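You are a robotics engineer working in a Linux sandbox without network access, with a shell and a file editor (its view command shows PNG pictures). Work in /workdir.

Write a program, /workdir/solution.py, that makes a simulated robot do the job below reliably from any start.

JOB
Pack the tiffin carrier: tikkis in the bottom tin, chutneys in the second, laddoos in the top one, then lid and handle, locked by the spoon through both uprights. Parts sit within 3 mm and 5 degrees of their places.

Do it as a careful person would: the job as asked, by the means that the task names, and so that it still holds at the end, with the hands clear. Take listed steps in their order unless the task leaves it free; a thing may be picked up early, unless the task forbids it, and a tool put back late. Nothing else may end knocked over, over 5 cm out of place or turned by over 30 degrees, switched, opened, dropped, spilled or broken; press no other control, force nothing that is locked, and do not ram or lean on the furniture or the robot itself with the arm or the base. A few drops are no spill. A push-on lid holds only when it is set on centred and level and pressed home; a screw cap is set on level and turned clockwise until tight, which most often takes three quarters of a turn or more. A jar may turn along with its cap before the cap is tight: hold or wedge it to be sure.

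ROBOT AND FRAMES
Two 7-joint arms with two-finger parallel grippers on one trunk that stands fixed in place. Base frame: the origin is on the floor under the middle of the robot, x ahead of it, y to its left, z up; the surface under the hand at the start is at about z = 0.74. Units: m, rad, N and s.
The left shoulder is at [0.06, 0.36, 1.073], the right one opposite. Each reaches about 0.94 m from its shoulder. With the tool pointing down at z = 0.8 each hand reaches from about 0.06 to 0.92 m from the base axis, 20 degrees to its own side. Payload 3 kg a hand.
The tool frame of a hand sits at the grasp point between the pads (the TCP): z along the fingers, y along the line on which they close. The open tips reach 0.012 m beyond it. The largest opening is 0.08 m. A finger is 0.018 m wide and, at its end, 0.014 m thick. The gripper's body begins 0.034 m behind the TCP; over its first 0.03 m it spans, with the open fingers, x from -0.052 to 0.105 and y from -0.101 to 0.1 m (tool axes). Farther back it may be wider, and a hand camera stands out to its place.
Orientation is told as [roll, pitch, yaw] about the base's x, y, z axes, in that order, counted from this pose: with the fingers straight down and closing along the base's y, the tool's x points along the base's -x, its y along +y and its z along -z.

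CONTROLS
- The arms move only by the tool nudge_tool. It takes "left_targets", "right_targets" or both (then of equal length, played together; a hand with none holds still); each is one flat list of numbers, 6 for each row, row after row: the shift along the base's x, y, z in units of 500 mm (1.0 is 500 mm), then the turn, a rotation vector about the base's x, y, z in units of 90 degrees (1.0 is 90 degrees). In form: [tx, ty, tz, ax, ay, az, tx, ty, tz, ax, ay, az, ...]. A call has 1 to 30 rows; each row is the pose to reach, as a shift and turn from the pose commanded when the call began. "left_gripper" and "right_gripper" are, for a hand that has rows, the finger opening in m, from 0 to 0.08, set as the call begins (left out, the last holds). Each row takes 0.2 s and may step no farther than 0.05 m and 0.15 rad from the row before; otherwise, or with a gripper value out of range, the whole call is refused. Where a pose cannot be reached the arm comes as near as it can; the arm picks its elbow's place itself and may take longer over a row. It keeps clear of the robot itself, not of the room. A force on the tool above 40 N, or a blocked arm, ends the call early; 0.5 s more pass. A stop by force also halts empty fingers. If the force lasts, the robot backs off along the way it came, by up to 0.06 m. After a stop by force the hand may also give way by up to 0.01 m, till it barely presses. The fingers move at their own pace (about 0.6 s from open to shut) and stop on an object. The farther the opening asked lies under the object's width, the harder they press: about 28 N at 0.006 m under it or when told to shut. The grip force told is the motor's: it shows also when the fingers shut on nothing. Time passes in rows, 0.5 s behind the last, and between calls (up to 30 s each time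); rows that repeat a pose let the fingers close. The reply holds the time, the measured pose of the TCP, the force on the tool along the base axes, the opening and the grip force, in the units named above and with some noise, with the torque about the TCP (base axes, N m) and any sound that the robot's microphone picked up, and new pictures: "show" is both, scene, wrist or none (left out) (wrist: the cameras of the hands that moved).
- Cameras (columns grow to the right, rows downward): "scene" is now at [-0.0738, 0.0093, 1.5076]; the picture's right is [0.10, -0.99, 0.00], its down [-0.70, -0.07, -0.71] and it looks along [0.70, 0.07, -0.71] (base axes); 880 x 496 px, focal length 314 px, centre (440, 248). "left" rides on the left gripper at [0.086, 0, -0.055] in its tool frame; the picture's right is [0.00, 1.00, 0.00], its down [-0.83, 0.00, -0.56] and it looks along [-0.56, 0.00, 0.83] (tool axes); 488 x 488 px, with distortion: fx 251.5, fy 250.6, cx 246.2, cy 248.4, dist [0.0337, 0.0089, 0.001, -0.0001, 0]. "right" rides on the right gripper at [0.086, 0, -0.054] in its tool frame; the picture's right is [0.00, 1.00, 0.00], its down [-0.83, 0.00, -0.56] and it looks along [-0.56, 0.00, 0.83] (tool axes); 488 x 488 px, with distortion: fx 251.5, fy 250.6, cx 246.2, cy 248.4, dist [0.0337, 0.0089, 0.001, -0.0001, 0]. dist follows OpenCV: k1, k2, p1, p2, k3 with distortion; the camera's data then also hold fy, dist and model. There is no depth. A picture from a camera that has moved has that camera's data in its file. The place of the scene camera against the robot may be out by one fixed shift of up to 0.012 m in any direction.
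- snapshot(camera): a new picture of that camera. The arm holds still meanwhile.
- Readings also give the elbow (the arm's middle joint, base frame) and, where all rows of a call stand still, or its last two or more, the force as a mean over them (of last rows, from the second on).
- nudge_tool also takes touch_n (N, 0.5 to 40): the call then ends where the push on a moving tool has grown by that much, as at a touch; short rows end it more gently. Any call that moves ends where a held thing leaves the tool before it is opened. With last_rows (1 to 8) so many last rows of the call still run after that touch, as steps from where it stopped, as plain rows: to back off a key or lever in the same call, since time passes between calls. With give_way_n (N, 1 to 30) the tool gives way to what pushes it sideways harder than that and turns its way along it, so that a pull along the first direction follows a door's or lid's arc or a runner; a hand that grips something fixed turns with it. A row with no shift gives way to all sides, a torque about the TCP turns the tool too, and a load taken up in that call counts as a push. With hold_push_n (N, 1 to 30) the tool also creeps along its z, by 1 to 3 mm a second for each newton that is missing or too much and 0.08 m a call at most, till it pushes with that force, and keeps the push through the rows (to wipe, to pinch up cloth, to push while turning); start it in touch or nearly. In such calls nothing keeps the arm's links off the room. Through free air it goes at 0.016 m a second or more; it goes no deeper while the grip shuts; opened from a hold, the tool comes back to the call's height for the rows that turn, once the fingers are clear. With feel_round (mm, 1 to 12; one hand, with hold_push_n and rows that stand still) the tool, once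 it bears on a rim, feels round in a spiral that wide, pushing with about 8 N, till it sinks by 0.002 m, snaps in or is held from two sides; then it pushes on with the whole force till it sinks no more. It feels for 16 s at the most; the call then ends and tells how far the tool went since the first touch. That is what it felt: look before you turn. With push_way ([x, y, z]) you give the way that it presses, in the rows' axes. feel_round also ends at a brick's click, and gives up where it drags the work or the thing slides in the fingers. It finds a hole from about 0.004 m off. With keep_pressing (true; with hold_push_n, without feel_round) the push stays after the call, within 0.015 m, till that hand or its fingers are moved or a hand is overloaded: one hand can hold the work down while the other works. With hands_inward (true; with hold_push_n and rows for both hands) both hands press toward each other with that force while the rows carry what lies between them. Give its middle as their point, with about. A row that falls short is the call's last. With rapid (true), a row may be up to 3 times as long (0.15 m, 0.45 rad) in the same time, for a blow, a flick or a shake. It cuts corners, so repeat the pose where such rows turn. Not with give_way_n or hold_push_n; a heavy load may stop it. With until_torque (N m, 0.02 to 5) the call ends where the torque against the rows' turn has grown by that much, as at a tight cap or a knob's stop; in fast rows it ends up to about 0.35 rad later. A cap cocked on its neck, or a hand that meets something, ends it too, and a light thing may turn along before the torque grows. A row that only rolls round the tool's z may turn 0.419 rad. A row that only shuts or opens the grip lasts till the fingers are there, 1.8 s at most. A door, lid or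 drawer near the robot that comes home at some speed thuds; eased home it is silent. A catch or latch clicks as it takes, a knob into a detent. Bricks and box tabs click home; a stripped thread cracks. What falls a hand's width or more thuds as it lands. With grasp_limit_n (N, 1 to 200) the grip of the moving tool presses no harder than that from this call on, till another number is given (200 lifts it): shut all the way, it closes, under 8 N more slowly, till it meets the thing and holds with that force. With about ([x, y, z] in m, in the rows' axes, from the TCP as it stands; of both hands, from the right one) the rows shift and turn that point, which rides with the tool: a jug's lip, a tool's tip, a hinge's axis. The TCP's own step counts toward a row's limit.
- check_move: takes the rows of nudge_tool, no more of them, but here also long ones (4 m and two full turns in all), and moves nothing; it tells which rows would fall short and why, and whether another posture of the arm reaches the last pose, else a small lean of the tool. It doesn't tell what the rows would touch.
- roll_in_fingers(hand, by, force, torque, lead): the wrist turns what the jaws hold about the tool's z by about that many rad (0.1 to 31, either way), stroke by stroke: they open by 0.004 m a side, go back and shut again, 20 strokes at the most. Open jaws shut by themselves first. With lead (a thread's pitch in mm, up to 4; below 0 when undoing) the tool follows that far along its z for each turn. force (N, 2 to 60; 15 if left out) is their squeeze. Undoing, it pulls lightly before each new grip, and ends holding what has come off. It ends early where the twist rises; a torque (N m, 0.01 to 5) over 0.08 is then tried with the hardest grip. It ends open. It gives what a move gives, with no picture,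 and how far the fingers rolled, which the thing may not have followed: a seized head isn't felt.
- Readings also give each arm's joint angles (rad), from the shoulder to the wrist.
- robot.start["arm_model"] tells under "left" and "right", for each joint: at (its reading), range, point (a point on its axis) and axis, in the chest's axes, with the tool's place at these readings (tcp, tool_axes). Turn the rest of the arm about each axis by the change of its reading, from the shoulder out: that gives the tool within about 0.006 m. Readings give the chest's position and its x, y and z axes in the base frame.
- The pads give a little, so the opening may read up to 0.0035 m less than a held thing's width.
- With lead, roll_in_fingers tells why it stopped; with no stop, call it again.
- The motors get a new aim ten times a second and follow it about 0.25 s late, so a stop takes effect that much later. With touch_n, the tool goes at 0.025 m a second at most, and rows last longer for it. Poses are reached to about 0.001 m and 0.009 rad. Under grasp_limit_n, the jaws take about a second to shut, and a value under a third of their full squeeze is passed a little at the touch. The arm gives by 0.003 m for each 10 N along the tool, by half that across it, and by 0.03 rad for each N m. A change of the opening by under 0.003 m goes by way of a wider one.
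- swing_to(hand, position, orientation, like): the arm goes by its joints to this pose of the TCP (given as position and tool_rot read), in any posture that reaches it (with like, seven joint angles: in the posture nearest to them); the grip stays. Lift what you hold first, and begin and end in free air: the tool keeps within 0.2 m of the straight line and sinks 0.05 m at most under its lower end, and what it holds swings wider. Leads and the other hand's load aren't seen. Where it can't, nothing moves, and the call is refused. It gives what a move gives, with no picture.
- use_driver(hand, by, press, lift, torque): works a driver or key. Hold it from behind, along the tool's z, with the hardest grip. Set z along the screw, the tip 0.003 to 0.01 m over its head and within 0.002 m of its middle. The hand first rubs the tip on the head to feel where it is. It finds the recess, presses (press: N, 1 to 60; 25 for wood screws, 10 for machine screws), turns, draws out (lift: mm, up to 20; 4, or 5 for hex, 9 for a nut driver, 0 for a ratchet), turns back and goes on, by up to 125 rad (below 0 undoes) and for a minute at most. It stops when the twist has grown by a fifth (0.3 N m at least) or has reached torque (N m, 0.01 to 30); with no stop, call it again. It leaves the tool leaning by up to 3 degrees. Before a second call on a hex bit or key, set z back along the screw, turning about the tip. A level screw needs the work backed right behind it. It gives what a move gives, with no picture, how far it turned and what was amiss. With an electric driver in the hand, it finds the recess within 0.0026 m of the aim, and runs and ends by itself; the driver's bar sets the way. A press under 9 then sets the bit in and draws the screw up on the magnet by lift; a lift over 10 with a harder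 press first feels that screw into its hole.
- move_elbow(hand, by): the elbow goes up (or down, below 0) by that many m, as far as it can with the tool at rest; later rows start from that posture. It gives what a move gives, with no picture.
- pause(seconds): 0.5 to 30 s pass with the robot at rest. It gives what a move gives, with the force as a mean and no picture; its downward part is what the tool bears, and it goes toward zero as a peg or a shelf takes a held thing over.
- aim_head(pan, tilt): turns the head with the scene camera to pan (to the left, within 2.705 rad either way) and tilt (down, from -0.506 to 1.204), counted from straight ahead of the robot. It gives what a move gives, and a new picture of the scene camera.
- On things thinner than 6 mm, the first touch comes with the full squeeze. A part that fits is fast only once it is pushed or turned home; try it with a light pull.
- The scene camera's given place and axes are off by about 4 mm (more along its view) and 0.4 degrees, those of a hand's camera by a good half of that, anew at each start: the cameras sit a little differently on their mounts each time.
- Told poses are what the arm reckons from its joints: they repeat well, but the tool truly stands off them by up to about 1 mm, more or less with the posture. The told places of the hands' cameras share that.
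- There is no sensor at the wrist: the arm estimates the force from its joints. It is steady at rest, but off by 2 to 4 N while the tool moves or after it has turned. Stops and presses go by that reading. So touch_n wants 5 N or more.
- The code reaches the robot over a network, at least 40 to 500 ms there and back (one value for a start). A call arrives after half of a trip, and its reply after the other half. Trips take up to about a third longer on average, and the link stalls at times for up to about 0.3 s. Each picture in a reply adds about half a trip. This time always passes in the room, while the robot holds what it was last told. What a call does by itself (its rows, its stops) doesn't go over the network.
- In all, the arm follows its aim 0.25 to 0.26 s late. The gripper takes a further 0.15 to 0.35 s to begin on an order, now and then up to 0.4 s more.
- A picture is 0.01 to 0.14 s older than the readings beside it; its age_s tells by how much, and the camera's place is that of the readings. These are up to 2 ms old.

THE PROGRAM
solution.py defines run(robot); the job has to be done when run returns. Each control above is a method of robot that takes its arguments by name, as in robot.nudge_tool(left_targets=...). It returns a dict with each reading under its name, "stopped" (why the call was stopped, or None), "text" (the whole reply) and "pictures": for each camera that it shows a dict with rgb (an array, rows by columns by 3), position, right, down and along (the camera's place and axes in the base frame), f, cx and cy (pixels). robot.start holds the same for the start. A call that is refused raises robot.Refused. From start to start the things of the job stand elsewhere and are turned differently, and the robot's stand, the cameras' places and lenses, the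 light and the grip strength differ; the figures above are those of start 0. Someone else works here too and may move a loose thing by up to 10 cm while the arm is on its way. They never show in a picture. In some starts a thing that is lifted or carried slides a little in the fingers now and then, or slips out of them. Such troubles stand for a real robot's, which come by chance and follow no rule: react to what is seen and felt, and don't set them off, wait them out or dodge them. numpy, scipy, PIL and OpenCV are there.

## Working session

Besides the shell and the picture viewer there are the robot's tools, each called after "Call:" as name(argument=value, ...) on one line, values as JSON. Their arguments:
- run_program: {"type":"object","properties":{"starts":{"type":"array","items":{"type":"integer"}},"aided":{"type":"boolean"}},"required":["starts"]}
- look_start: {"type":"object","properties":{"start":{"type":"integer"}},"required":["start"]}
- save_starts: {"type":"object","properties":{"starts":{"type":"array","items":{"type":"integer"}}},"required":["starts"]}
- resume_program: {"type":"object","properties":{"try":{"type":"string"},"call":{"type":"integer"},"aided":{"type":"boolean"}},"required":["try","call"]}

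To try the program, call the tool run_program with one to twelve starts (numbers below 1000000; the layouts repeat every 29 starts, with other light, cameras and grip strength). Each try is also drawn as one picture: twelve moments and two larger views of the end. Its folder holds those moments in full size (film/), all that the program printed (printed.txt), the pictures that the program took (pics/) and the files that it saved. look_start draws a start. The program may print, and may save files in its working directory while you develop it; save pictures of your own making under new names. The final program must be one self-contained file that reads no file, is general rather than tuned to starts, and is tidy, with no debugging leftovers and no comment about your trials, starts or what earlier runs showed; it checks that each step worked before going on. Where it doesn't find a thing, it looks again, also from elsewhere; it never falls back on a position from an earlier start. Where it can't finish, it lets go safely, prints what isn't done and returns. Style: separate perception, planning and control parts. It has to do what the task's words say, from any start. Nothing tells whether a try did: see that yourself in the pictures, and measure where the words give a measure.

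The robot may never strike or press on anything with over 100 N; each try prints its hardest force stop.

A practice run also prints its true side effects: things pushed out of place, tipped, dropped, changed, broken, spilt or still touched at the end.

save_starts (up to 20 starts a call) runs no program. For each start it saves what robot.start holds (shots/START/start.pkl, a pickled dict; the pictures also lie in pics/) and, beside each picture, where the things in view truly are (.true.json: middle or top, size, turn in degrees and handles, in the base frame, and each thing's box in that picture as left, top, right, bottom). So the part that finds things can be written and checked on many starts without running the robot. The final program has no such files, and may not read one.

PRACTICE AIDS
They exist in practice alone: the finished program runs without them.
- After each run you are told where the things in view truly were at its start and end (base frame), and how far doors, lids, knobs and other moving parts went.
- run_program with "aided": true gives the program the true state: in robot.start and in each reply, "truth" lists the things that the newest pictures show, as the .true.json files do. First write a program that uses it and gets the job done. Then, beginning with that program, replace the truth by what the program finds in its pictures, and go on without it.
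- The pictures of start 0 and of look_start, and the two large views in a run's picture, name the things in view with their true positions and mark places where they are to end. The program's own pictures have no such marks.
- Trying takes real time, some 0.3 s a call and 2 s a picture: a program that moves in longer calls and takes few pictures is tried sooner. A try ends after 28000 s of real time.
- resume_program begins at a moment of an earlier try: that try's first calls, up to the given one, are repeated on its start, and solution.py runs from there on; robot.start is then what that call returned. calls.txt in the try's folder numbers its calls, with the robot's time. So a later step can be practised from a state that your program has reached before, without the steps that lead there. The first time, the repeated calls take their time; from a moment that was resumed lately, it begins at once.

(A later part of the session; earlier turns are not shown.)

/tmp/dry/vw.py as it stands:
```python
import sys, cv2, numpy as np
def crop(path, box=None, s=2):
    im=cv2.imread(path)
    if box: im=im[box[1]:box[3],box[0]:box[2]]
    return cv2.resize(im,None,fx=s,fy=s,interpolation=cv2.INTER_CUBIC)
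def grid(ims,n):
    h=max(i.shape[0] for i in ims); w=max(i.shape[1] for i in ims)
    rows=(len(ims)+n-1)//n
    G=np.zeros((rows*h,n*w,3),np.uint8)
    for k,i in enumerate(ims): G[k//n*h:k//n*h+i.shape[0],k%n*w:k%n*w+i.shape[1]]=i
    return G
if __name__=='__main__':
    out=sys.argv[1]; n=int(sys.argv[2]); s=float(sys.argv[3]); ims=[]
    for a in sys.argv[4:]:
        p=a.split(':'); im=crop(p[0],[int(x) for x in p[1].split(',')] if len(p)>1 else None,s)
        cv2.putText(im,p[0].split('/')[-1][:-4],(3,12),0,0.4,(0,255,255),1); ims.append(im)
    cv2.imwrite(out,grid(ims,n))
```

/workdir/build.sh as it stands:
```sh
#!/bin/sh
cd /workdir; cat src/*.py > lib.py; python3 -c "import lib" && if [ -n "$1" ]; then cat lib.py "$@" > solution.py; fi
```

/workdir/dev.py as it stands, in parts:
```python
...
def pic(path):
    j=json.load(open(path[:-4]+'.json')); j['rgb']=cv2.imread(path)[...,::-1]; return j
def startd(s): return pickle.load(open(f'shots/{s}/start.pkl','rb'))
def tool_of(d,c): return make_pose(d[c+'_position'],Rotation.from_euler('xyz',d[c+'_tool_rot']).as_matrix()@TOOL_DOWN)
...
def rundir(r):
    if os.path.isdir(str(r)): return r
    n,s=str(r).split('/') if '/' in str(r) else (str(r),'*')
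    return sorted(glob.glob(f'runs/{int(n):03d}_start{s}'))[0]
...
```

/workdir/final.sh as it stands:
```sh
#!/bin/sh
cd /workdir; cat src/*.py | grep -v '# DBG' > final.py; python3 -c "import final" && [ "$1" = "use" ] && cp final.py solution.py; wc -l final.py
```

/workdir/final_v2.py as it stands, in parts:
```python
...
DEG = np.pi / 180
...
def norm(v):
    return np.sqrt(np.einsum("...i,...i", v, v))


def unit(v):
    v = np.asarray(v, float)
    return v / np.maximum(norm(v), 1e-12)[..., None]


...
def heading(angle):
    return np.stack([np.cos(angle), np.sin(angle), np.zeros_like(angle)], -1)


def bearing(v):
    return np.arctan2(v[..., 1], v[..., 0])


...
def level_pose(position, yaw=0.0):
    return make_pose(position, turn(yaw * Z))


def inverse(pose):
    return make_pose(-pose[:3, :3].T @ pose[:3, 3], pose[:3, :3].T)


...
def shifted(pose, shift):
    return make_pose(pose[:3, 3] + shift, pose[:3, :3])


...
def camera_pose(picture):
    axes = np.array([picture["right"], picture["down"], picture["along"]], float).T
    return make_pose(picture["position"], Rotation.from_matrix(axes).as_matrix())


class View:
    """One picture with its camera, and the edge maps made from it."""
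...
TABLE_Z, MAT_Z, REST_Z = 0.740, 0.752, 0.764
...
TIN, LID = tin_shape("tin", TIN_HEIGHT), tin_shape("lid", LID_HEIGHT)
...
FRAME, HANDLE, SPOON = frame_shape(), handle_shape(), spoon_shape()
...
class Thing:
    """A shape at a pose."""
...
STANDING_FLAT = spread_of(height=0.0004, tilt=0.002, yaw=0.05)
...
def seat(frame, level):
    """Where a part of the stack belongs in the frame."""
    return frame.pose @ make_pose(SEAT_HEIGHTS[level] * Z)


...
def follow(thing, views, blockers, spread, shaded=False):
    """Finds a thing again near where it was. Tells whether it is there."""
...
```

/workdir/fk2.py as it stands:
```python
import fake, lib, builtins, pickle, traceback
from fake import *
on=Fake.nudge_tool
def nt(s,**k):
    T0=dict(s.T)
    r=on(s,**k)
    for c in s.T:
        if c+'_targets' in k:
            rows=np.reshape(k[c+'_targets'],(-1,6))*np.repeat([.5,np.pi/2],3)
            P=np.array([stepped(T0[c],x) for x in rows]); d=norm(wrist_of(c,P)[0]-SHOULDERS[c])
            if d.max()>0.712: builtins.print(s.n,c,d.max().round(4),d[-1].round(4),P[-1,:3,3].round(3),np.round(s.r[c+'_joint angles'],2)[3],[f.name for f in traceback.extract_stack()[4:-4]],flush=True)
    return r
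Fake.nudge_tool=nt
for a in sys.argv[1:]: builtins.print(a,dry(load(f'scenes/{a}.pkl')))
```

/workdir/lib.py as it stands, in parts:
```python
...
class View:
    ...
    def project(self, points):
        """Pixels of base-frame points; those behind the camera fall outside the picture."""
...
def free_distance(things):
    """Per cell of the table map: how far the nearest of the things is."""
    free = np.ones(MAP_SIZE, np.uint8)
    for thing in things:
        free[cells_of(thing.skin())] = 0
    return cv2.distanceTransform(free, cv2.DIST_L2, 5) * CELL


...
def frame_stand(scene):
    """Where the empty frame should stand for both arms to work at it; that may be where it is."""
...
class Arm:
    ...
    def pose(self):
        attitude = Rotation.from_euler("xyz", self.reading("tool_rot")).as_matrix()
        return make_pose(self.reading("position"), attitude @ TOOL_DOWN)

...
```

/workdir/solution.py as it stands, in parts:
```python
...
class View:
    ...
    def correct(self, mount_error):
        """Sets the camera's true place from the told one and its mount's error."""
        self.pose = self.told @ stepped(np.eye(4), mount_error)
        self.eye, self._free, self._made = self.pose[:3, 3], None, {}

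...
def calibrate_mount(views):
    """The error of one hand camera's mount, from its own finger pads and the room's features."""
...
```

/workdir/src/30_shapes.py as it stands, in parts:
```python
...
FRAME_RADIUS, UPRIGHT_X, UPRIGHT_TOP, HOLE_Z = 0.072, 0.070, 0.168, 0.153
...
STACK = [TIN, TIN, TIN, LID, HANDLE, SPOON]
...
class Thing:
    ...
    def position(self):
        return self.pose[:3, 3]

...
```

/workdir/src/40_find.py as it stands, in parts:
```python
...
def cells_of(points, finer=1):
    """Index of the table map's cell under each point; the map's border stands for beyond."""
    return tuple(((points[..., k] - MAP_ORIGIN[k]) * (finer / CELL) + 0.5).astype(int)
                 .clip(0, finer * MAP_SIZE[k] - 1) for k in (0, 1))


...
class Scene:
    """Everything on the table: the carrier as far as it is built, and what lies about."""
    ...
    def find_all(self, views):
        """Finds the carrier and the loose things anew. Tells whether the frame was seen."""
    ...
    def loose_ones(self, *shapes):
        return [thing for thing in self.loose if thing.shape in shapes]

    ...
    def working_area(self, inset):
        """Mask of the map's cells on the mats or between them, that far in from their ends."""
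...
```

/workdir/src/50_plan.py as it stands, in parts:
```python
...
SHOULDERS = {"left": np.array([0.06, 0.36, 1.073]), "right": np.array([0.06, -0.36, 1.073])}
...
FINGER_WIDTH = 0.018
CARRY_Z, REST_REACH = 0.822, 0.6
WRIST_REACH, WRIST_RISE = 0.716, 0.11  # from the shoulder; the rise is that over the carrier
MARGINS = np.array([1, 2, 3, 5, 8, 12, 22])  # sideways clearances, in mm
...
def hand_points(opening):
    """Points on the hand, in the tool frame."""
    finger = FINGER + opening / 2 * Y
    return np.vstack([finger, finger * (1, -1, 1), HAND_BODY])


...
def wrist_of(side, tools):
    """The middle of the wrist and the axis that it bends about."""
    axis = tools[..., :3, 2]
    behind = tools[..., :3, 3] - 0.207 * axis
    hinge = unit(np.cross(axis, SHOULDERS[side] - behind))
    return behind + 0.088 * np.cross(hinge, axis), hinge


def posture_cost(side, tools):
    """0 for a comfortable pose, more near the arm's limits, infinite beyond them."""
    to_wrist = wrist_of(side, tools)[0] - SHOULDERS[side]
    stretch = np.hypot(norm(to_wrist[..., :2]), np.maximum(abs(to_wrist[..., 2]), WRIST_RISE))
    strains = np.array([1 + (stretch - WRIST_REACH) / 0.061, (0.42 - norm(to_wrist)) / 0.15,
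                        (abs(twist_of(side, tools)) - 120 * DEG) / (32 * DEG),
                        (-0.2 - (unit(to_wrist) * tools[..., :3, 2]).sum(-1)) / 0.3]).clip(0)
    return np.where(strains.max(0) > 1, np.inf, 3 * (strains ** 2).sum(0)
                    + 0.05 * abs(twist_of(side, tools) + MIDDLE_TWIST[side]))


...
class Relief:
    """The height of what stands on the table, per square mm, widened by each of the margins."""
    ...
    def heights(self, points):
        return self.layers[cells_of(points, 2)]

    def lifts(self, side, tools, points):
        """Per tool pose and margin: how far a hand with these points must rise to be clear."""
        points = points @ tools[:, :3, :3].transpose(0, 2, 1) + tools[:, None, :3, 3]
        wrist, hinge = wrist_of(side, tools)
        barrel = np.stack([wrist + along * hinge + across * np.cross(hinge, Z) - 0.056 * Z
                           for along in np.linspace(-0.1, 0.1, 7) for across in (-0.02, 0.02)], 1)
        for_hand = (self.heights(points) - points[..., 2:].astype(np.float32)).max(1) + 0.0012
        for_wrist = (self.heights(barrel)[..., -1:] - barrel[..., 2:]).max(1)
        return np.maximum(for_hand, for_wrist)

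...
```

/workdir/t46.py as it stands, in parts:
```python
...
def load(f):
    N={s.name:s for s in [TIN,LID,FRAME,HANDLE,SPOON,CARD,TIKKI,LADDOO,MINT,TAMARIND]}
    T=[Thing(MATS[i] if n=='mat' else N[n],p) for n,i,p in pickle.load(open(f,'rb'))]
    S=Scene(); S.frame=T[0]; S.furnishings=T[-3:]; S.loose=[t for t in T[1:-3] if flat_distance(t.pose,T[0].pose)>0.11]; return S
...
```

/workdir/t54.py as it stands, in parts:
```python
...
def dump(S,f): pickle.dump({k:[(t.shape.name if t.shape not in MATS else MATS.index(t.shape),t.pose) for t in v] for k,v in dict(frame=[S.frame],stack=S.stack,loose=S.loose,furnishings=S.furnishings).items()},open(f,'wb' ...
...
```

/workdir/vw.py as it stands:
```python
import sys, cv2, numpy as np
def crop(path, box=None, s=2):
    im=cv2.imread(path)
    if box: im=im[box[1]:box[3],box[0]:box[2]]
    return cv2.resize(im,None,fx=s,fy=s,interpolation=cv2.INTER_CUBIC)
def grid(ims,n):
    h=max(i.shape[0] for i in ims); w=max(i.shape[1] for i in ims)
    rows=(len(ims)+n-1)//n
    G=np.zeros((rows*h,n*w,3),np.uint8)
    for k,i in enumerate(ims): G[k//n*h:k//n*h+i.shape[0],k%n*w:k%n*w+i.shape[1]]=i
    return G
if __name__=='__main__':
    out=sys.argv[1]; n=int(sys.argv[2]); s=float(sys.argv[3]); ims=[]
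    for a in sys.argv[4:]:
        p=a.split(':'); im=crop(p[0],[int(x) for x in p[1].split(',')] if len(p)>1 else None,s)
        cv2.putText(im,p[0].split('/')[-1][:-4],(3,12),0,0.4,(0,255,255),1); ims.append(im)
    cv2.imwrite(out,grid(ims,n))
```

View /workdir/v/a.png

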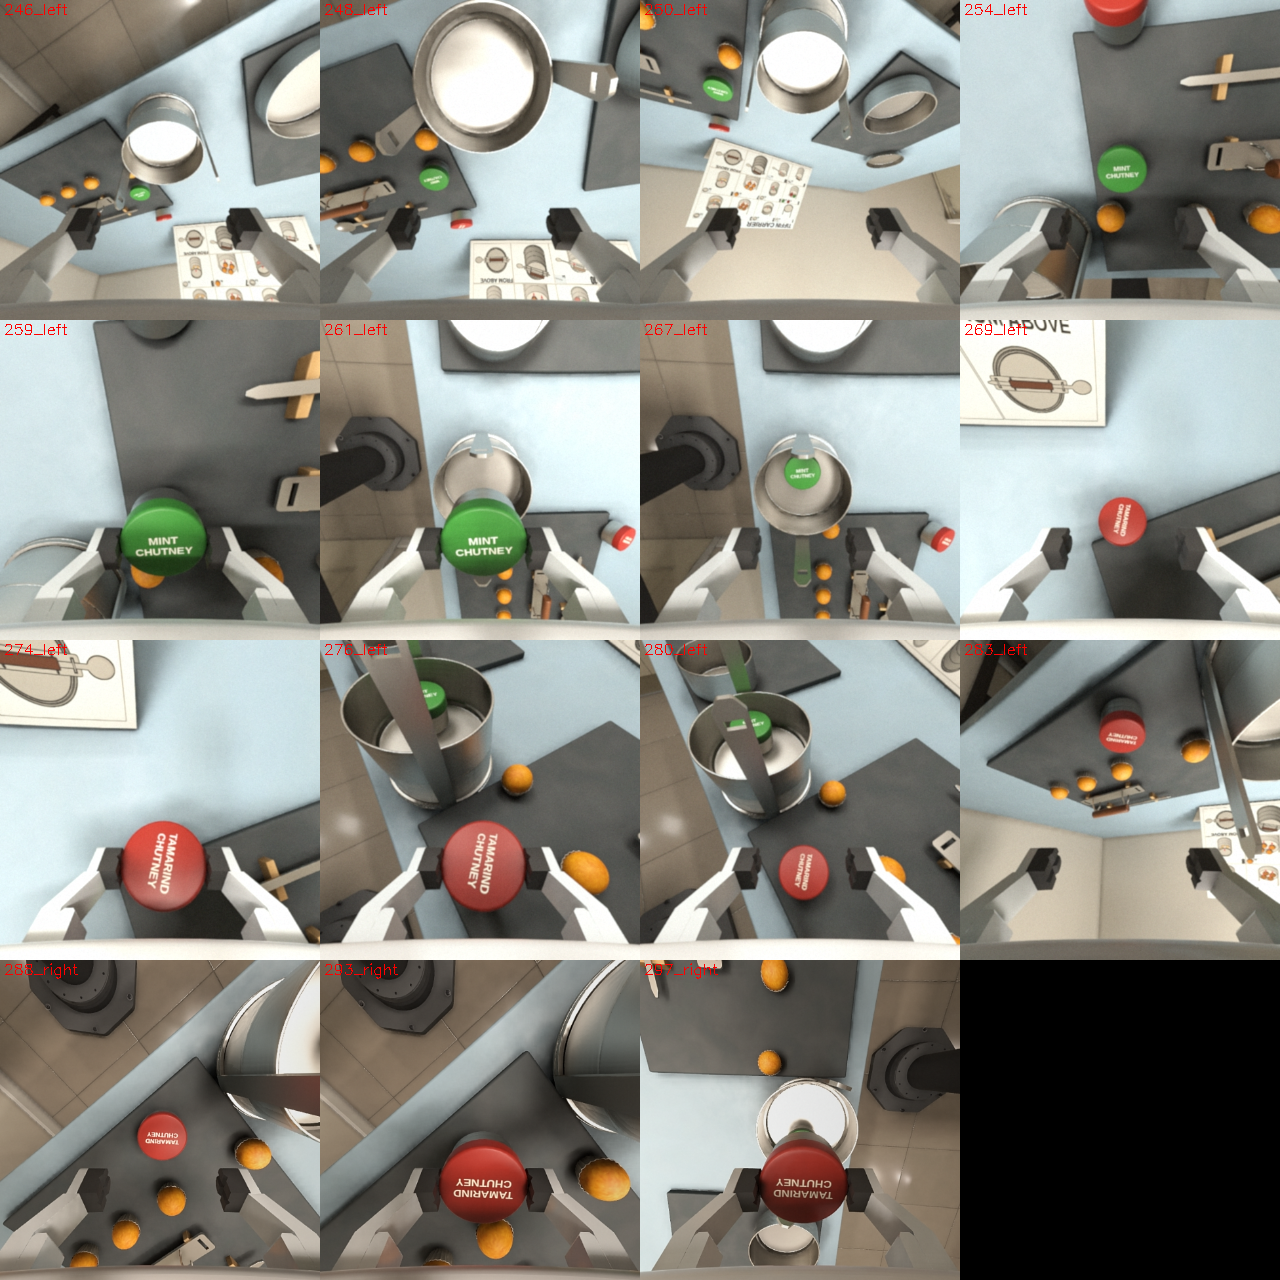

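```bash
cd /workdir && python3 - <<'E'
p='src/50_plan.py'; s=open(p).read()
s=s.replace('''def posture_cost(side, tools):''','''def arm_underside(side, tools):
    """Per tool pose: points under the wrist and the forearm, with the elbow up."""
    wrist, hinge = wrist_of(side, tools)
    back = SHOULDERS[side] - wrist
    cosine = (norm(back) ** 2 + FOREARM ** 2 - UPPER_ARM ** 2) / (2 * FOREARM * norm(back))
    slope = (np.arcsin(unit(back)[:, 2]) + np.arccos(cosine.clip(-1, 1)) + FOREARM_KINK)[:, None]
    forearm = np.cos(slope) * heading(bearing(back)) + np.sin(slope) * Z
    middles = ([wrist + across * np.cross(hinge, Z) for across in (-0.02, 0.02)]
               + [wrist + length * forearm for length in (0.04, 0.08, 0.12, 0.16)])
    return np.stack([middle + along * hinge - 0.056 * Z
                     for along in np.linspace(-0.1, 0.1, 7) for middle in middles], 1)


def posture_cost(side, tools):''')
s=s.replace('''        wrist, hinge = wrist_of(side, tools)
        barrel = np.stack([wrist + along * hinge + across * np.cross(hinge, Z) - 0.056 * Z
                           for along in np.linspace(-0.1, 0.1, 7) for across in (-0.02, 0.02)], 1)
''','''        arm = arm_underside(side, tools)
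''')
s=s.replace('''        for_wrist = (self.heights(barrel)[..., -1:] - barrel[..., 2:]).max(1)
        return np.maximum(for_hand, for_wrist)''','''        for_arm = (self.heights(arm)[..., -1:] - arm[..., 2:]).max(1)
        return np.maximum(for_hand, for_arm)''')
s=s.replace("CARRY_Z, REST_REACH = 0.822, 0.6\n","UPPER_ARM, FOREARM, FOREARM_KINK = 0.327, 0.393, 12 * DEG\nCARRY_Z, REST_REACH = 0.822, 0.6\n")
open(p,'w').write(s)
E
./build.sh; grep -n '.\{101,\}' src/50_plan.py; python3 - <<'E'
from dev import *
import final_v2 as old
lib.print=lambda *a:None
d0=startd(1); d='runs/044_start311/pics/'
def mk(n):
    f=glob.glob(d+f'{n:03d}_*.png')[0]; c=f[:-4].split('_')[-1]; mount=inverse(tool_of(d0,c))@camera_pose(d0['pictures'][c]); p=pic(f); return View(p,camera_pose(p)@inverse(mount),0.05)
for ns in [(246,248,250),(267,),(276,),(280,)]:
    fr=Thing(FRAME,level_pose((.612,.127,TABLE_Z),90*DEG)); t=Thing(TIN,seat(fr,1)); ok=follow(t,[mk(n) for n in ns],[],STANDING_FLAT); print(ns,ok,t.position)
T=shifted(mk(274).tool,-0.03*Z)
for L in (old,lib):
    fr=L.Thing(L.FRAME,level_pose((.616,.134,TABLE_Z),90*DEG)); print(L.__name__,L.Relief([fr]).lifts('left',T[None],hand_points(.05)))
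E
```

```text
(246, 248, 250) True [0.6154 0.1371 0.784 ]
(267,) True [0.6173 0.1374 0.7847]
(276,) True [0.6111 0.1185 0.7848]
(280,) True [0.6111 0.1183 0.7848]
final_v2 [[-0.0175 -0.0175 -0.0175 -0.0175 -0.0175 -0.0175 -0.0175]]
lib [[0.0254 0.0254 0.0254 0.0254 0.0254 0.0254 0.0254]]
```

```bash
cd /workdir && cat o1.txt o2.txt > o_before.txt; (python3 fk2.py 2 0 4 6 8 10 12 14 16 18 20 22 24 26 28 > o1.txt 2>&1 & python3 fk2.py 21 1 3 5 7 9 11 13 15 17 19 23 25 27 > o2.txt 2>&1; wait)
```

```text
Still running in the background as job /tmp/bash_jobs.1000/4dc5bff8bee2 (pid 24002).
```

```bash
cd /workdir && python3 - <<'E'
import re
def rd(fs):
    L=[l for f in fs for l in open(f).read().splitlines()]; D={}
    for a,b in zip(L,L[1:]):
        if ' calls ' in a: D[int(a.split()[0])]=(a,b)
    return D
A=rd(['o_before.txt']); B=rd(['o1.txt','o2.txt']); print(len(B))
for k in sorted(B):
    a,b=A[k],B[k]
    if 'left [] short []' not in b[0]: print(b[0][:130])
    if a[1]!=b[1]:
        x,y=a[1].split(' | '),b[1].split(' | '); print(k,len(x),len(y),[s for s in x if s not in y],'->',[s for s in y if s not in x])
print(B[21][1])
E
grep -h "^[0-9]* \(left\|right\)" o1.txt o2.txt | awk '$3>0.7165' | cut -c1-160; ./final.sh use; grep -n '.\{101,\}\|DBG' final.py
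```

```text
29
1 19 19 ['tama l c3.1 l30'] -> ['tama l c3.3 l30']
7 20 20 ['tama l c3.9 l30'] -> ['tama l c4.1 l30']
10 21 21 ['tama l c9.0 l60'] -> ['tama l c18.9 l72']
14 18 19 ['tama l c13.0 l24 d24'] -> ['tama l c2.4 l24', 'tama r c6.5 l18 d4']
17 20 20 ['tama l c3.4 l30'] -> ['tama l c3.6 l30']
24 271 calls 98s frame [0.616 0.064] left [] short [(250, 'left', np.float64(0.002))] lim [1.6  0.47 1.92 0.36 1.86 0.42 0.37] sw 
24 19 19 ['tama r c7.4 l18 d4'] -> ['tama r c8.5 l18 d4']
28 255 calls 67s frame [0.604 0.128] left ['spoon'] short [] lim [1.67 0.42 1.73 0.46 2.08 0.17 0.47] sw 22 elbow -0.39 wrist -0.4
   tikk r c0.0 l0 | tama l c11.0 l66 | fram l c0.8 l0 | tin l c0.0 l0 | tikk r c8.1 l11 d6 | tikk r c8.6 l11 d6 | tikk r c10.0 l14 d5 | tikk r c1.0 l0 | tikk l c10.0 l14 d5 | tin l c0.0 l0 | mint l c7.0 l12 d12 | tama r c6.2 l18 d4 | tin l c0.1 l0 | ladd r c2.7 l27 | ladd r c3.3 l27 | ladd l c4.2 l18 d2 | ladd r c5.1 l18 d9 | lid l c0.8 l20 | hand r c0.2 l0 | spoo r c1.3 l8 | spoo r c0.3 l0
2546 final.py
```

Call:
run_program(starts=[601,590,594,595,581,608])

```text
start 601: the program ran to its end; ended at 1138 s after 521 calls; force stops 0; side effects: none; picture: runs/045_start601/film.png
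truly, at the start (base frame, m): tiffin frame middle [0.832, 0.174, 0.824], turned 159.0 degrees; tiffin tin middle [0.635, 0.365, 0.776], turned -91.0 degrees; tiffin tin middle [0.647, 0.57, 0.776], turned -11.0 degrees; tiffin tin middle [0.8, 0.361, 0.776], turned -91.0 degrees; shallow tiffin lid middle [0.863, 0.599, 0.761], turned 22.0 degrees; fried tikki middle [0.595, 0.118, 0.748], turned 159.0 degrees; laddoo middle [0.67, 0.031, 0.768], turned 94.0 degrees; fried tikki middle [0.535, -0.077, 0.754], turned -111.0 degrees; laddoo middle [0.663, -0.077, 0.768], turned -88.0 degrees; fried tikki middle [0.593, -0.156, 0.76], turned 12.0 degrees; laddoo middle [0.666, -0.153, 0.768], turned -88.0 degrees; fried tikki middle [0.596, -0.232, 0.76], turned 62.0 degrees; laddoo middle [0.669, -0.229, 0.768], turned -88.0 degrees; mint chutney middle [0.739, 0.015, 0.768], turned -88.0 degrees; tamarind chutney middle [0.877, 0.016, 0.764], turned 148.0 degrees; carrying handle middle [0.748, -0.157, 0.787], turned -88.0 degrees
truly, at the end (base frame, m): tiffin frame middle [0.616, 0.134, 0.824], turned -90.0 degrees; tiffin tin middle [0.617, 0.133, 0.851], turned -130.0 degrees; tiffin tin middle [0.618, 0.135, 0.767], turned -101.0 degrees; tiffin tin middle [0.617, 0.134, 0.809], turned -161.0 degrees; shallow tiffin lid middle [0.617, 0.134, 0.878], turned 16.0 degrees; carrying handle middle [0.617, 0.134, 0.91], turned -90.0 degrees; locking spoon middle [0.616, 0.111, 0.889], turned -90.0 degrees; food board middle [0.711, -0.114, 0.752], turned -88.0 degrees
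Trouble: the right arm was stopped in row 5 (right hand): the held thing left the tool; the commanded pose is now the measured one
Trouble: the lid is not seated
The carrier is packed and locked.

start 590: the program ran to its end; ended at 617 s after 246 calls; force stops 0; side effects: none; picture: runs/045_start590/film.png
truly, at the start (base frame, m): tiffin frame middle [0.734, 0.211, 0.824], turned -85.0 degrees; tiffin tin middle [0.595, 0.387, 0.776], turned 95.0 degrees; tiffin tin middle [0.568, 0.588, 0.776], turned -140.0 degrees; tiffin tin middle [0.795, 0.4, 0.776], turned -87.0 degrees; shallow tiffin lid middle [0.794, 0.59, 0.761], turned -122.0 degrees; fried tikki middle [0.537, 0.132, 0.748], turned -75.0 degrees; laddoo middle [0.618, 0.151, 0.756], turned 172.0 degrees; fried tikki middle [0.595, -0.022, 0.76], turned -40.0 degrees; laddoo middle [0.668, -0.022, 0.768], turned -90.0 degrees; fried tikki middle [0.595, -0.098, 0.76], turned 10.0 degrees; laddoo middle [0.668, -0.098, 0.768], turned -90.0 degrees; fried tikki middle [0.549, -0.199, 0.757], turned -15.0 degrees; laddoo middle [0.668, -0.174, 0.768], turned -90.0 degrees; mint chutney middle [0.766, 0.051, 0.768], turned 3.0 degrees; tamarind chutney middle [0.884, 0.07, 0.764], turned 163.0 degrees; carrying handle middle [0.75, -0.105, 0.787], turned -90.0 degrees
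truly, at the end (base frame, m): tiffin frame middle [0.736, 0.187, 0.824], turned -57.0 degrees; tiffin tin middle [0.595, 0.387, 0.776], turned 95.0 degrees; tiffin tin middle [0.568, 0.588, 0.776], turned -140.0 degrees; tiffin tin middle [0.795, 0.4, 0.776], turned -87.0 degrees; shallow tiffin lid middle [0.794, 0.59, 0.761], turned -122.0 degrees; fried tikki middle [0.537, 0.132, 0.748], turned -75.0 degrees; laddoo middle [0.593, 0.061, 0.768], turned 166.0 degrees; fried tikki middle [0.595, -0.022, 0.76], turned -40.0 degrees; laddoo middle [0.668, -0.022, 0.768], turned -90.0 degrees; fried tikki middle [0.595, -0.098, 0.76], turned 10.0 degrees; laddoo middle [0.668, -0.098, 0.768], turned -90.0 degrees; fried tikki middle [0.549, -0.199, 0.757], turned -15.0 degrees; laddoo middle [0.668, -0.174, 0.768], turned -90.0 degrees; mint chutney middle [0.766, 0.051, 0.768], turned 3.0 degrees; tamarind chutney middle [0.884, 0.07, 0.764], turned 163.0 degrees; carrying handle middle [0.75, -0.105, 0.787], turned -90.0 degrees
Trouble: the left arm was stopped in row 3 (left hand): the arm was blocked (hand on something outside); the commanded pose is now the measured one
Trouble: the left arm was stopped in row 4 (left hand): the arm was blocked (forearm on something outside); the commanded pose is now the measured one
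Trouble: the left arm was stopped in row 6 (left hand): the arm was blocked (hand on something outside); the commanded pose is now the measured one
Trouble: the left arm was stopped in row 8 (left hand): the arm was blocked (hand on something outside); the commanded pose is now the measured one
Trouble: the left arm was stopped in row 8 (left hand): the arm was blocked (hand on something outside); the commanded pose is now the measured one
Trouble: the left arm was stopped in row 10 (left hand): the arm was blocked (hand on something outside); the commanded pose is now the measured one
Trouble: the fingers met something on their way to the tamarind chutney
Not done; not in place: tikki, tikki, tikki, tikki, mint chutney, tamarind chutney, laddoo, laddoo, laddoo, laddoo, tin, tin, tin, lid, handle, spoon

start 594: the program ran to its end; ended at 1333 s after 600 calls; force stops 0; side effects: none; picture: runs/045_start594/film.png
truly, at the start (base frame, m): tiffin frame middle [0.665, 0.171, 0.824], turned -158.0 degrees; tiffin tin middle [0.641, 0.368, 0.776], turned -91.0 degrees; tiffin tin middle [0.605, 0.534, 0.776], turned 105.0 degrees; tiffin tin middle [0.86, 0.353, 0.776], turned -178.0 degrees; shallow tiffin lid middle [0.87, 0.554, 0.761], turned 107.0 degrees; fried tikki middle [0.62, -0.017, 0.76], turned -90.0 degrees; laddoo middle [0.693, -0.017, 0.768], turned -90.0 degrees; fried tikki middle [0.615, -0.083, 0.76], turned -119.0 degrees; laddoo middle [0.693, -0.093, 0.768], turned -90.0 degrees; fried tikki middle [0.621, -0.169, 0.76], turned 10.0 degrees; laddoo middle [0.688, -0.182, 0.768], turned -165.0 degrees; fried tikki middle [0.621, -0.245, 0.76], turned 60.0 degrees; laddoo middle [0.694, -0.245, 0.768], turned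 -90.0 degrees; mint chutney middle [0.779, -0.047, 0.768], turned -12.0 degrees; tamarind chutney middle [0.853, 0.11, 0.756], turned 70.0 degrees; carrying handle middle [0.776, -0.175, 0.787], turned -90.0 degrees
truly, at the end (base frame, m): tiffin frame middle [0.665, 0.171, 0.824], turned -158.0 degrees; tiffin tin middle [0.666, 0.171, 0.767], turned -69.0 degrees; tiffin tin middle [0.666, 0.171, 0.809], turned 109.0 degrees; tiffin tin middle [0.665, 0.171, 0.851], turned -87.0 degrees; shallow tiffin lid middle [0.666, 0.171, 0.878], turned 133.0 degrees; carrying handle middle [0.664, 0.171, 0.91], turned -157.0 degrees; locking spoon middle [0.782, -0.134, 0.764], turned -74.0 degrees; food board middle [0.74, -0.131, 0.752], turned -90.0 degrees
Trouble: the left arm was stopped in row 8 (left hand): the held thing left the tool; the commanded pose is now the measured one
Trouble: the right arm was stopped in row 11 (right hand): the held thing left the tool; the commanded pose is now the measured one
Trouble: a spoon is not to be seen
Trouble: a spoon is not to be seen
Trouble: a spoon is not to be seen
Trouble: a spoon is not to be seen
Trouble: a spoon is not to be seen
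Trouble: a spoon is not to be seen
Not done; not in place: spoon

start 595: the program ran to its end; ended at 834 s after 418 calls; force stops 0; side effects: none; picture: runs/045_start595/film.png
truly, at the start (base frame, m): tiffin frame middle [0.735, 0.22, 0.824], turned -90.0 degrees; tiffin tin middle [0.634, 0.394, 0.776], turned -86.0 degrees; tiffin tin middle [0.624, 0.611, 0.776], turned -162.0 degrees; tiffin tin middle [0.799, 0.406, 0.776], turned -86.0 degrees; shallow tiffin lid middle [0.818, 0.591, 0.761], turned 143.0 degrees; fried tikki middle [0.65, 0.116, 0.756], turned -84.0 degrees; laddoo middle [0.668, 0.054, 0.768], turned -90.0 degrees; fried tikki middle [0.606, 0.012, 0.76], turned -69.0 degrees; laddoo middle [0.668, -0.022, 0.768], turned -90.0 degrees; fried tikki middle [0.595, -0.098, 0.76], turned 10.0 degrees; laddoo middle [0.668, -0.098, 0.768], turned -90.0 degrees; fried tikki middle [0.6, -0.206, 0.76], turned -52.0 degrees; laddoo middle [0.668, -0.174, 0.768], turned -90.0 degrees; mint chutney middle [0.754, 0.102, 0.768], turned -159.0 degrees; tamarind chutney middle [0.867, 0.135, 0.756], turned -69.0 degrees; carrying handle middle [0.75, -0.105, 0.787], turned -90.0 degrees
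truly, at the end (base frame, m): tiffin frame middle [0.636, 0.192, 0.824], turned -90.0 degrees; tiffin tin middle [0.636, 0.193, 0.851], turned -126.0 degrees; tiffin tin middle [0.635, 0.192, 0.767], turned 102.0 degrees; tiffin tin middle [0.636, 0.192, 0.809], turned -158.0 degrees; shallow tiffin lid middle [0.635, 0.193, 0.878], turned 148.0 degrees; carrying handle middle [0.636, 0.192, 0.91], turned -90.0 degrees; locking spoon middle [0.635, 0.169, 0.889], turned -91.0 degrees; food board middle [0.715, -0.06, 0.752], turned -90.0 degrees
The carrier is packed and locked.

start 581: the program ran to its end; ended at 936 s after 420 calls; force stops 0; side effects: none; picture: runs/045_start581/film.png
truly, at the start (base frame, m): tiffin frame middle [0.627, 0.173, 0.824], turned -86.0 degrees; tiffin tin middle [0.626, 0.357, 0.776], turned -92.0 degrees; tiffin tin middle [0.622, 0.608, 0.774], turned -79.0 degrees; tiffin tin middle [0.791, 0.352, 0.776], turned -92.0 degrees; shallow tiffin lid middle [0.853, 0.55, 0.761], turned -145.0 degrees; fried tikki middle [0.557, -0.014, 0.757], turned 164.0 degrees; laddoo middle [0.657, -0.014, 0.768], turned 97.0 degrees; fried tikki middle [0.604, -0.087, 0.76], turned -39.0 degrees; laddoo middle [0.675, -0.108, 0.768], turned 166.0 degrees; fried tikki middle [0.604, -0.163, 0.76], turned 11.0 degrees; laddoo middle [0.677, -0.162, 0.768], turned -89.0 degrees; fried tikki middle [0.605, -0.239, 0.76], turned 61.0 degrees; laddoo middle [0.678, -0.238, 0.768], turned -89.0 degrees; mint chutney middle [0.768, -0.013, 0.768], turned -96.0 degrees; tamarind chutney middle [0.879, 0.122, 0.756], turned 137.0 degrees; carrying handle middle [0.759, -0.168, 0.787], turned -89.0 degrees
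truly, at the end (base frame, m): tiffin frame middle [0.613, 0.128, 0.824], turned -90.0 degrees; tiffin tin middle [0.614, 0.129, 0.851], turned -131.0 degrees; tiffin tin middle [0.614, 0.13, 0.809], turned -175.0 degrees; tiffin tin middle [0.614, 0.129, 0.767], turned -164.0 degrees; shallow tiffin lid middle [0.614, 0.129, 0.878], turned -139.0 degrees; carrying handle middle [0.614, 0.129, 0.91], turned -90.0 degrees; locking spoon middle [0.614, 0.105, 0.889], turned -90.0 degrees; food board middle [0.724, -0.123, 0.752], turned -89.0 degrees
The carrier is packed and locked.

start 608: the program ran to its end; ended at 815 s after 390 calls; force stops 0; side effects: none; picture: runs/045_start608/film.png
truly, at the start (base frame, m): tiffin frame middle [0.604, 0.128, 0.824], turned -104.0 degrees; tiffin tin middle [0.638, 0.318, 0.776], turned -91.0 degrees; tiffin tin middle [0.643, 0.553, 0.776], turned 84.0 degrees; tiffin tin middle [0.803, 0.314, 0.776], turned -91.0 degrees; shallow tiffin lid middle [0.85, 0.486, 0.761], turned -106.0 degrees; fried tikki middle [0.614, -0.021, 0.76], turned -59.0 degrees; laddoo middle [0.693, -0.008, 0.768], turned -12.0 degrees; fried tikki middle [0.584, -0.136, 0.76], turned -59.0 degrees; laddoo middle [0.683, -0.125, 0.768], turned -89.0 degrees; fried tikki middle [0.612, -0.203, 0.76], turned 11.0 degrees; laddoo middle [0.685, -0.201, 0.768], turned -89.0 degrees; fried tikki middle [0.594, -0.283, 0.76], turned 165.0 degrees; laddoo middle [0.686, -0.277, 0.768], turned -89.0 degrees; mint chutney middle [0.776, -0.01, 0.768], turned 1.0 degrees; tamarind chutney middle [0.873, -0.039, 0.768], turned -172.0 degrees; carrying handle middle [0.767, -0.207, 0.787], turned -89.0 degrees
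truly, at the end (base frame, m): tiffin frame middle [0.605, 0.128, 0.824], turned -104.0 degrees; tiffin tin middle [0.606, 0.129, 0.851], turned -132.0 degrees; tiffin tin middle [0.607, 0.128, 0.767], turned -21.0 degrees; tiffin tin middle [0.606, 0.129, 0.809], turned -169.0 degrees; shallow tiffin lid middle [0.606, 0.128, 0.878], turned -91.0 degrees; carrying handle middle [0.606, 0.128, 0.91], turned -104.0 degrees; locking spoon middle [0.6, 0.106, 0.889], turned -104.0 degrees; food board middle [0.731, -0.163, 0.752], turned -89.0 degrees
The carrier is packed and locked.
```

```bash
cd /workdir && cp solution.py final_v3.py; cat > pv.py <<'E'
from dev import *
import builtins
d0=startd(1)
class Pics:
    def __init__(s,r):
        s.d=rundir(r); s.files=sorted([f for f in glob.glob(s.d+'/pics/*.png') if 'scene' not in f],key=lambda p:int(os.path.basename(p).split('_')[0]))
        s.n=[int(os.path.basename(f).split('_')[0]) for f in s.files]; s.side=[f[:-4].split('_')[-1] for f in s.files]
        P=[np.array(json.load(open(f[:-4]+'.json'))['position']) for f in s.files]
        s.surveys=[k for k,p in enumerate(P) if k>1 and norm(p-P[2])<0.004]; s.err=None
        f=s.d+'/mount.pkl'
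        if not os.path.exists(f): pickle.dump({c:calibrate_mount([s.view(k) for k in range(2,12) if s.side[k]==c]) for c in('left','right')},open(f,'wb'))
        s.err=pickle.load(open(f,'rb'))
    def view(s,k,w=0.0799):
        c=s.side[k]; mount=inverse(tool_of(d0,c))@camera_pose(d0['pictures'][c]); p=pic(s.files[k]); v=View(p,camera_pose(p)@inverse(mount),w); v.side=c
        if s.err: v.correct(s.err[c])
        return v
    def survey(s,i,n=10):
        k=s.surveys[i]; return [s.view(j) for j in range(k,k+n,2)]+[s.view(j) for j in range(k+1,k+n,2)]
E
python3 - <<'E'
from pv import *
R=Pics('45/590'); print([R.n[k] for k in R.surveys]); ims=[]
insurvey={k+j for i,k in enumerate(R.surveys) for j in range(10 if i<2 else 18)}
for k in range(2,len(R.files)):
    if k in insurvey: continue
    T=R.view(k).tool; c=R.side[k]; print(R.n[k],c,T[:3,3].round(3),T[:3,2].round(2),T[:3,1].round(2),wrist_of(c,T)[0].round(3))
    im=cv2.resize(cv2.imread(R.files[k]),(300,300)); cv2.putText(im,str(R.n[k]),(3,14),0,0.5,(0,0,255),1); ims.append(im)
F=sorted(glob.glob(R.d+'/film/*.png')); print([os.path.basename(f) for f in F])
cv2.imwrite('v/a.png',grid(ims[-10:],5))
E
```

```text
[2, 52, 80, 123, 162, 203, 243]
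21 right [0.619 0.148 0.837] [ 0.11  0.11 -0.99] [-0.7   0.71 -0.  ] [0.532 0.068 1.028]
28 right [0.618 0.148 0.792] [ 0.11  0.11 -0.99] [-0.71  0.71  0.  ] [0.531 0.067 0.983]
31 right [0.594 0.057 0.815] [ 0.12  0.1  -0.99] [-0.63  0.78  0.  ] [ 0.501 -0.017  1.006]
36 right [0.594 0.058 0.85 ] [ 0.12  0.1  -0.99] [-0.63  0.78  0.01] [ 0.501 -0.016  1.041]
38 right [0.566 0.03  0.915] [ 0.41  0.41 -0.82] [-0.7   0.71  0.  ] [ 0.42  -0.092  1.035]
45 left [0.881 0.078 0.845] [ 0.67 -0.19 -0.71] [-0.19 -0.98  0.09] [0.684 0.143 0.931]
74 left [0.881 0.076 0.845] [ 0.68 -0.15 -0.72] [-0.14 -0.99  0.07] [0.684 0.138 0.933]
114 left [0.884 0.074 0.854] [ 0.69 -0.1  -0.72] [-0.1  -0.99  0.04] [0.686 0.133 0.945]
155 left [0.883 0.072 0.854] [ 0.69 -0.03 -0.72] [-0.04 -1.    0.01] [0.687 0.124 0.95 ]
196 left [0.884 0.068 0.854] [ 0.7   0.06 -0.72] [ 0.05 -1.   -0.04] [0.687 0.109 0.956]
235 left [0.885 0.072 0.855] [ 0.53 -0.04 -0.85] [-0.05 -1.    0.01] [0.708 0.116 0.987]
273 left [0.885 0.07  0.855] [ 0.53  0.01 -0.85] [-0.01 -1.   -0.01] [0.708 0.108 0.989]
['00_0s.png', '01_50s.png', '02_67s.png', '03_89s.png', '04_111s.png', '05_163s.png', '06_195s.png', '07_252s.png', '08_327s.png', '09_414s.png', '10_507s.png', '11_617s.png']
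```

View /workdir/runs/045_start590/film.png

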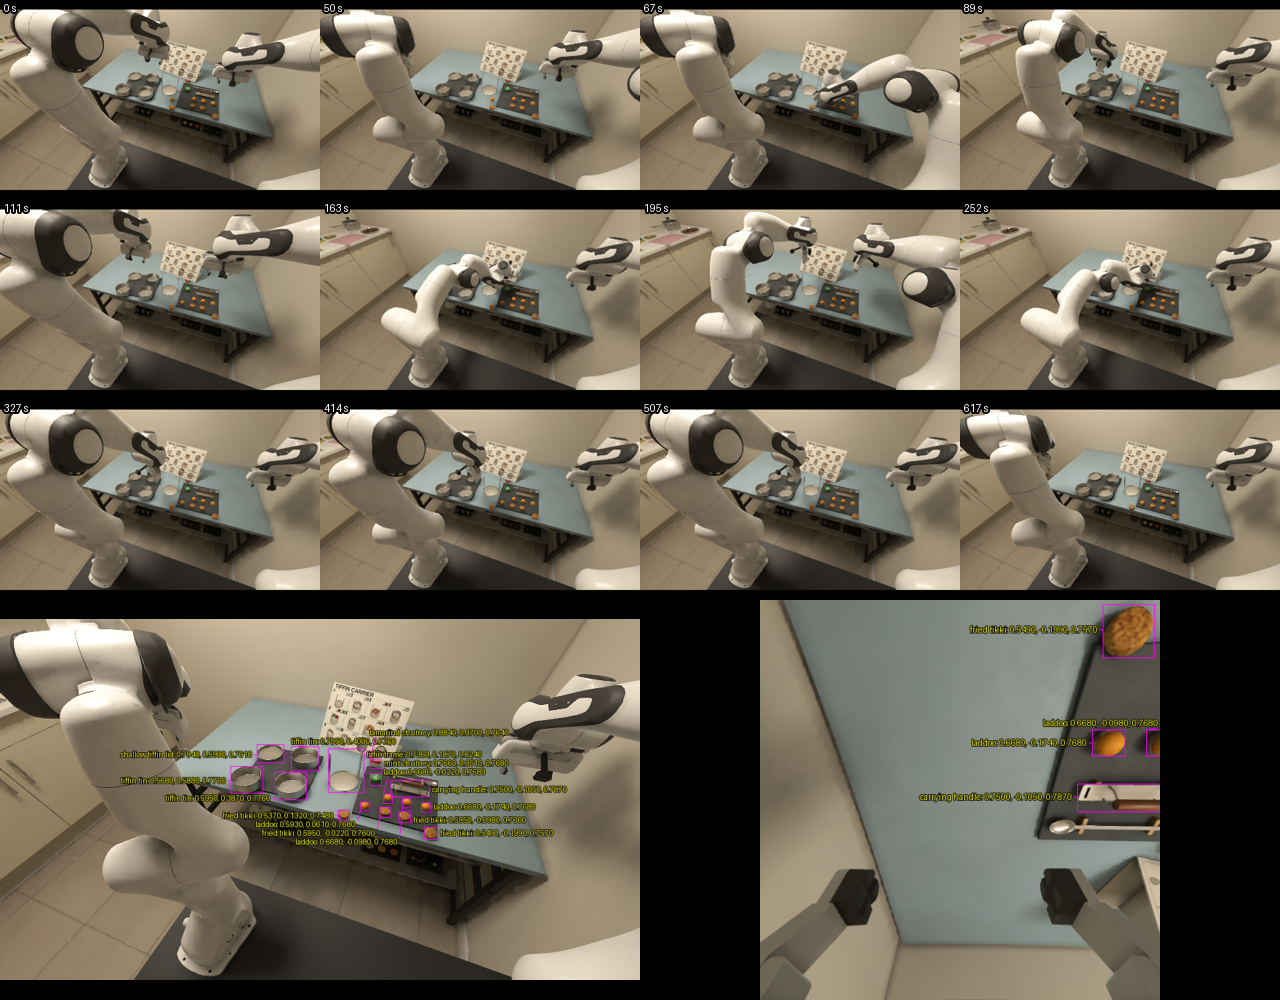

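```bash
cd /workdir && grep -n "^def find_tool" -A32 src/40_find.py; grep -n "^FALLEN_TOOLS" -A4 src/40_find.py; grep -n "^SPOON = " -B3 -A8 src/30_shapes.py; python3 - <<'E'
from pv import *
lib.print=lambda *a:None
R=Pics('45/594'); print([R.n[k] for k in R.surveys])
for i in (0,1):
    S=Scene(); S.find_all(R.survey(i)); print([(t.shape.name,t.position.round(3).tolist(),round(bearing(t.pose[:3,0])/DEG)) for t in [S.frame,*S.furnishings,*S.loose_ones(*STACK)]]); print(frame_stand(S)[:3,3], frame_stand(S) is S.frame.pose)
    if i==0:
        bm=free_distance(S.furnishings)-FRAME_RADIUS; bp=free_distance(S.loose_ones(*STACK))-FRAME_RADIUS
        for x in (.6,.65,.7): c=cells_of(np.array([[x,y,0] for y in np.arange(.1,.2,.01)])); print(x,(bm[c]*1e3).round(),(bp[c]*1e3).round(),S.working_area(.05)[c].all())
V=R.survey(-1,18); ims=[]
for v in V:
    u=v.project(np.array([[.782,-.134,.764]]))[0]
    if 60<u[0]<430 and 40<u[1]<330 and len(ims)<4:
        x0,y0=np.clip(u-100,0,288).astype(int); ims.append(cv2.resize(v.rgb[y0:y0+200,x0:x0+200,::-1],(400,400),interpolation=cv2.INTER_CUBIC))
cv2.imwrite('v/a.png',grid(ims,4))
E
```

```text
216:def find_tool(overlay, shape, known, heights, rolls=()):
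217-    """The handle or the spoon: level, or else sloping and rolled by about one of the angles."""
218-    turns = [turn(yaw * DEG * Z) @ turn(np.mean(rolls or 0) * DEG * X)
219-             for yaw in np.arange(0, 360 if shape is SPOON or rolls else 180, 1.5)]
220-    spread, found = [0.01, 0.01, 0.005, 0.002 if shape is SPOON else 0.1, 0.05, 0.2], []
221-    for pose in overlay.search(shape, heights, turns, 6):
222-        views = nearest_views(overlay.views, pose[:3, 3], 6)
223-        starts = list(pose_grid(pose, ry=(3 * DEG, 3 * DEG))[1:])
224-        for roll in rolls:
225-            grid = pose_grid(pose @ make_pose(rotation=turn((roll - np.mean(rolls)) * DEG * X)),
226-                             x=(0.012, 0.006), y=(0.012, 0.004), z=(0.012, 0.004),
227-                             ry=(12 * DEG, 3 * DEG), rz=(6 * DEG, 3 * DEG))
228-            starts += distinct(rank_poses(shape.edges, grid, views, most=60), 3, 0.006)
229-        fit = best_fit(shape, starts, views, spread, known)
230-        fit.support *= likeness(shape, fit.pose, views, known)
231-        found.append((shape, fit))
232-    print("tool", shape.name, rolls, [(f.pose[:3, 3].round(3).tolist(), round(tilt_of(f.pose) / DEG), round(float(f.support), 2)) for _, f in found if f.support > 0.25])  # DBG
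233-    return pick_apart(found, {shape: 1}, 0, 0.42 if np.mean(rolls or 0) else 0.58)
234-
235-
236-def find_food(overlay, counts, z, known, where, least=0.58):
237-    """Pieces of food that rest at about that height, within a mask of the table map."""
238-    found = []
239-    for tint in dict.fromkeys(shape.tint for shape in counts):
240-        shapes = [shape for shape in counts if shape.tint == tint]
241-        above = 0.009 if tint == "orange" else 0.023
242-        for place in overlay.patches(tint, z + above, 7 + sum(map(counts.get, shapes)), where):
243-            views = nearest_views(overlay.views, place, 5, known)
244-            for shape in shapes:
245-                tinted = [view.tinted(tint) for view in views]
246-                grid = pose_grid(level_pose((*place[:2], z + shape.height / 2)),
247-                                 x=(0.012, 0.003), y=(0.012, 0.003), z=(0.015, 0.003))
248-                start = rank_poses(shape.edges, grid, tinted, 2.0, known, 30)[0]
14:FALLEN_TOOLS = [  # a shape, the heights at which it may lie, and its rolls there in degrees
15-    (HANDLE, FLOORS, (-18, 0, 18)), (HANDLE, FLOORS + PLATE_HALF, (88, 104, 120)),
16-    (SPOON, FLOORS, (0,))]
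17-
18-
[2, 77, 442, 467, 505, 542, 579, 617]
[('frame', [0.664, 0.17, 0.74], 22), ('mat', [0.725, 0.447, 0.74], -1), ('mat', [0.737, -0.131, 0.74], 0), ('card', [1.026, 0.12, 0.74], -14), ('tin', [0.607, 0.534, 0.752], 0), ('tin', [0.643, 0.369, 0.752], 0), ('tin', [0.862, 0.353, 0.752], 0), ('lid', [0.87, 0.554, 0.752], 0), ('handle', [0.776, -0.177, 0.764], 91), ('spoon', [0.85, -0.152, 0.763], 91)]
[0.622 0.122 0.74 ] False
0.6 [-4.  6. 16. 26. 36. 46. 56. 52. 42. 32.] [137. 127. 117. 107.  97.  87.  77.  67.  57.  47.] False
0.65 [-6.  4. 14. 24. 34. 44. 54. 52. 42. 32.] [131. 121. 111. 101.  91.  81.  71.  61.  51.  41.] True
0.7 [-6.  4. 14. 24. 34. 44. 54. 50. 40. 30.] [138. 130. 120. 110. 100.  90.  80.  70.  60.  50.] True
[('frame', [0.664, 0.171, 0.74], 22), ('mat', [0.737, -0.131, 0.74], 0), ('mat', [0.724, 0.447, 0.74], -1), ('card', [1.026, 0.122, 0.74], -14), ('tin', [0.666, 0.171, 0.74], 22), ('tin', [0.607, 0.534, 0.752], 0), ('tin', [0.862, 0.353, 0.752], 0), ('lid', [0.871, 0.554, 0.752], 0), ('handle', [0.775, -0.177, 0.764], 91), ('spoon', [0.851, -0.152, 0.762], 90)]
[0.808 0.12  0.74 ] False
```

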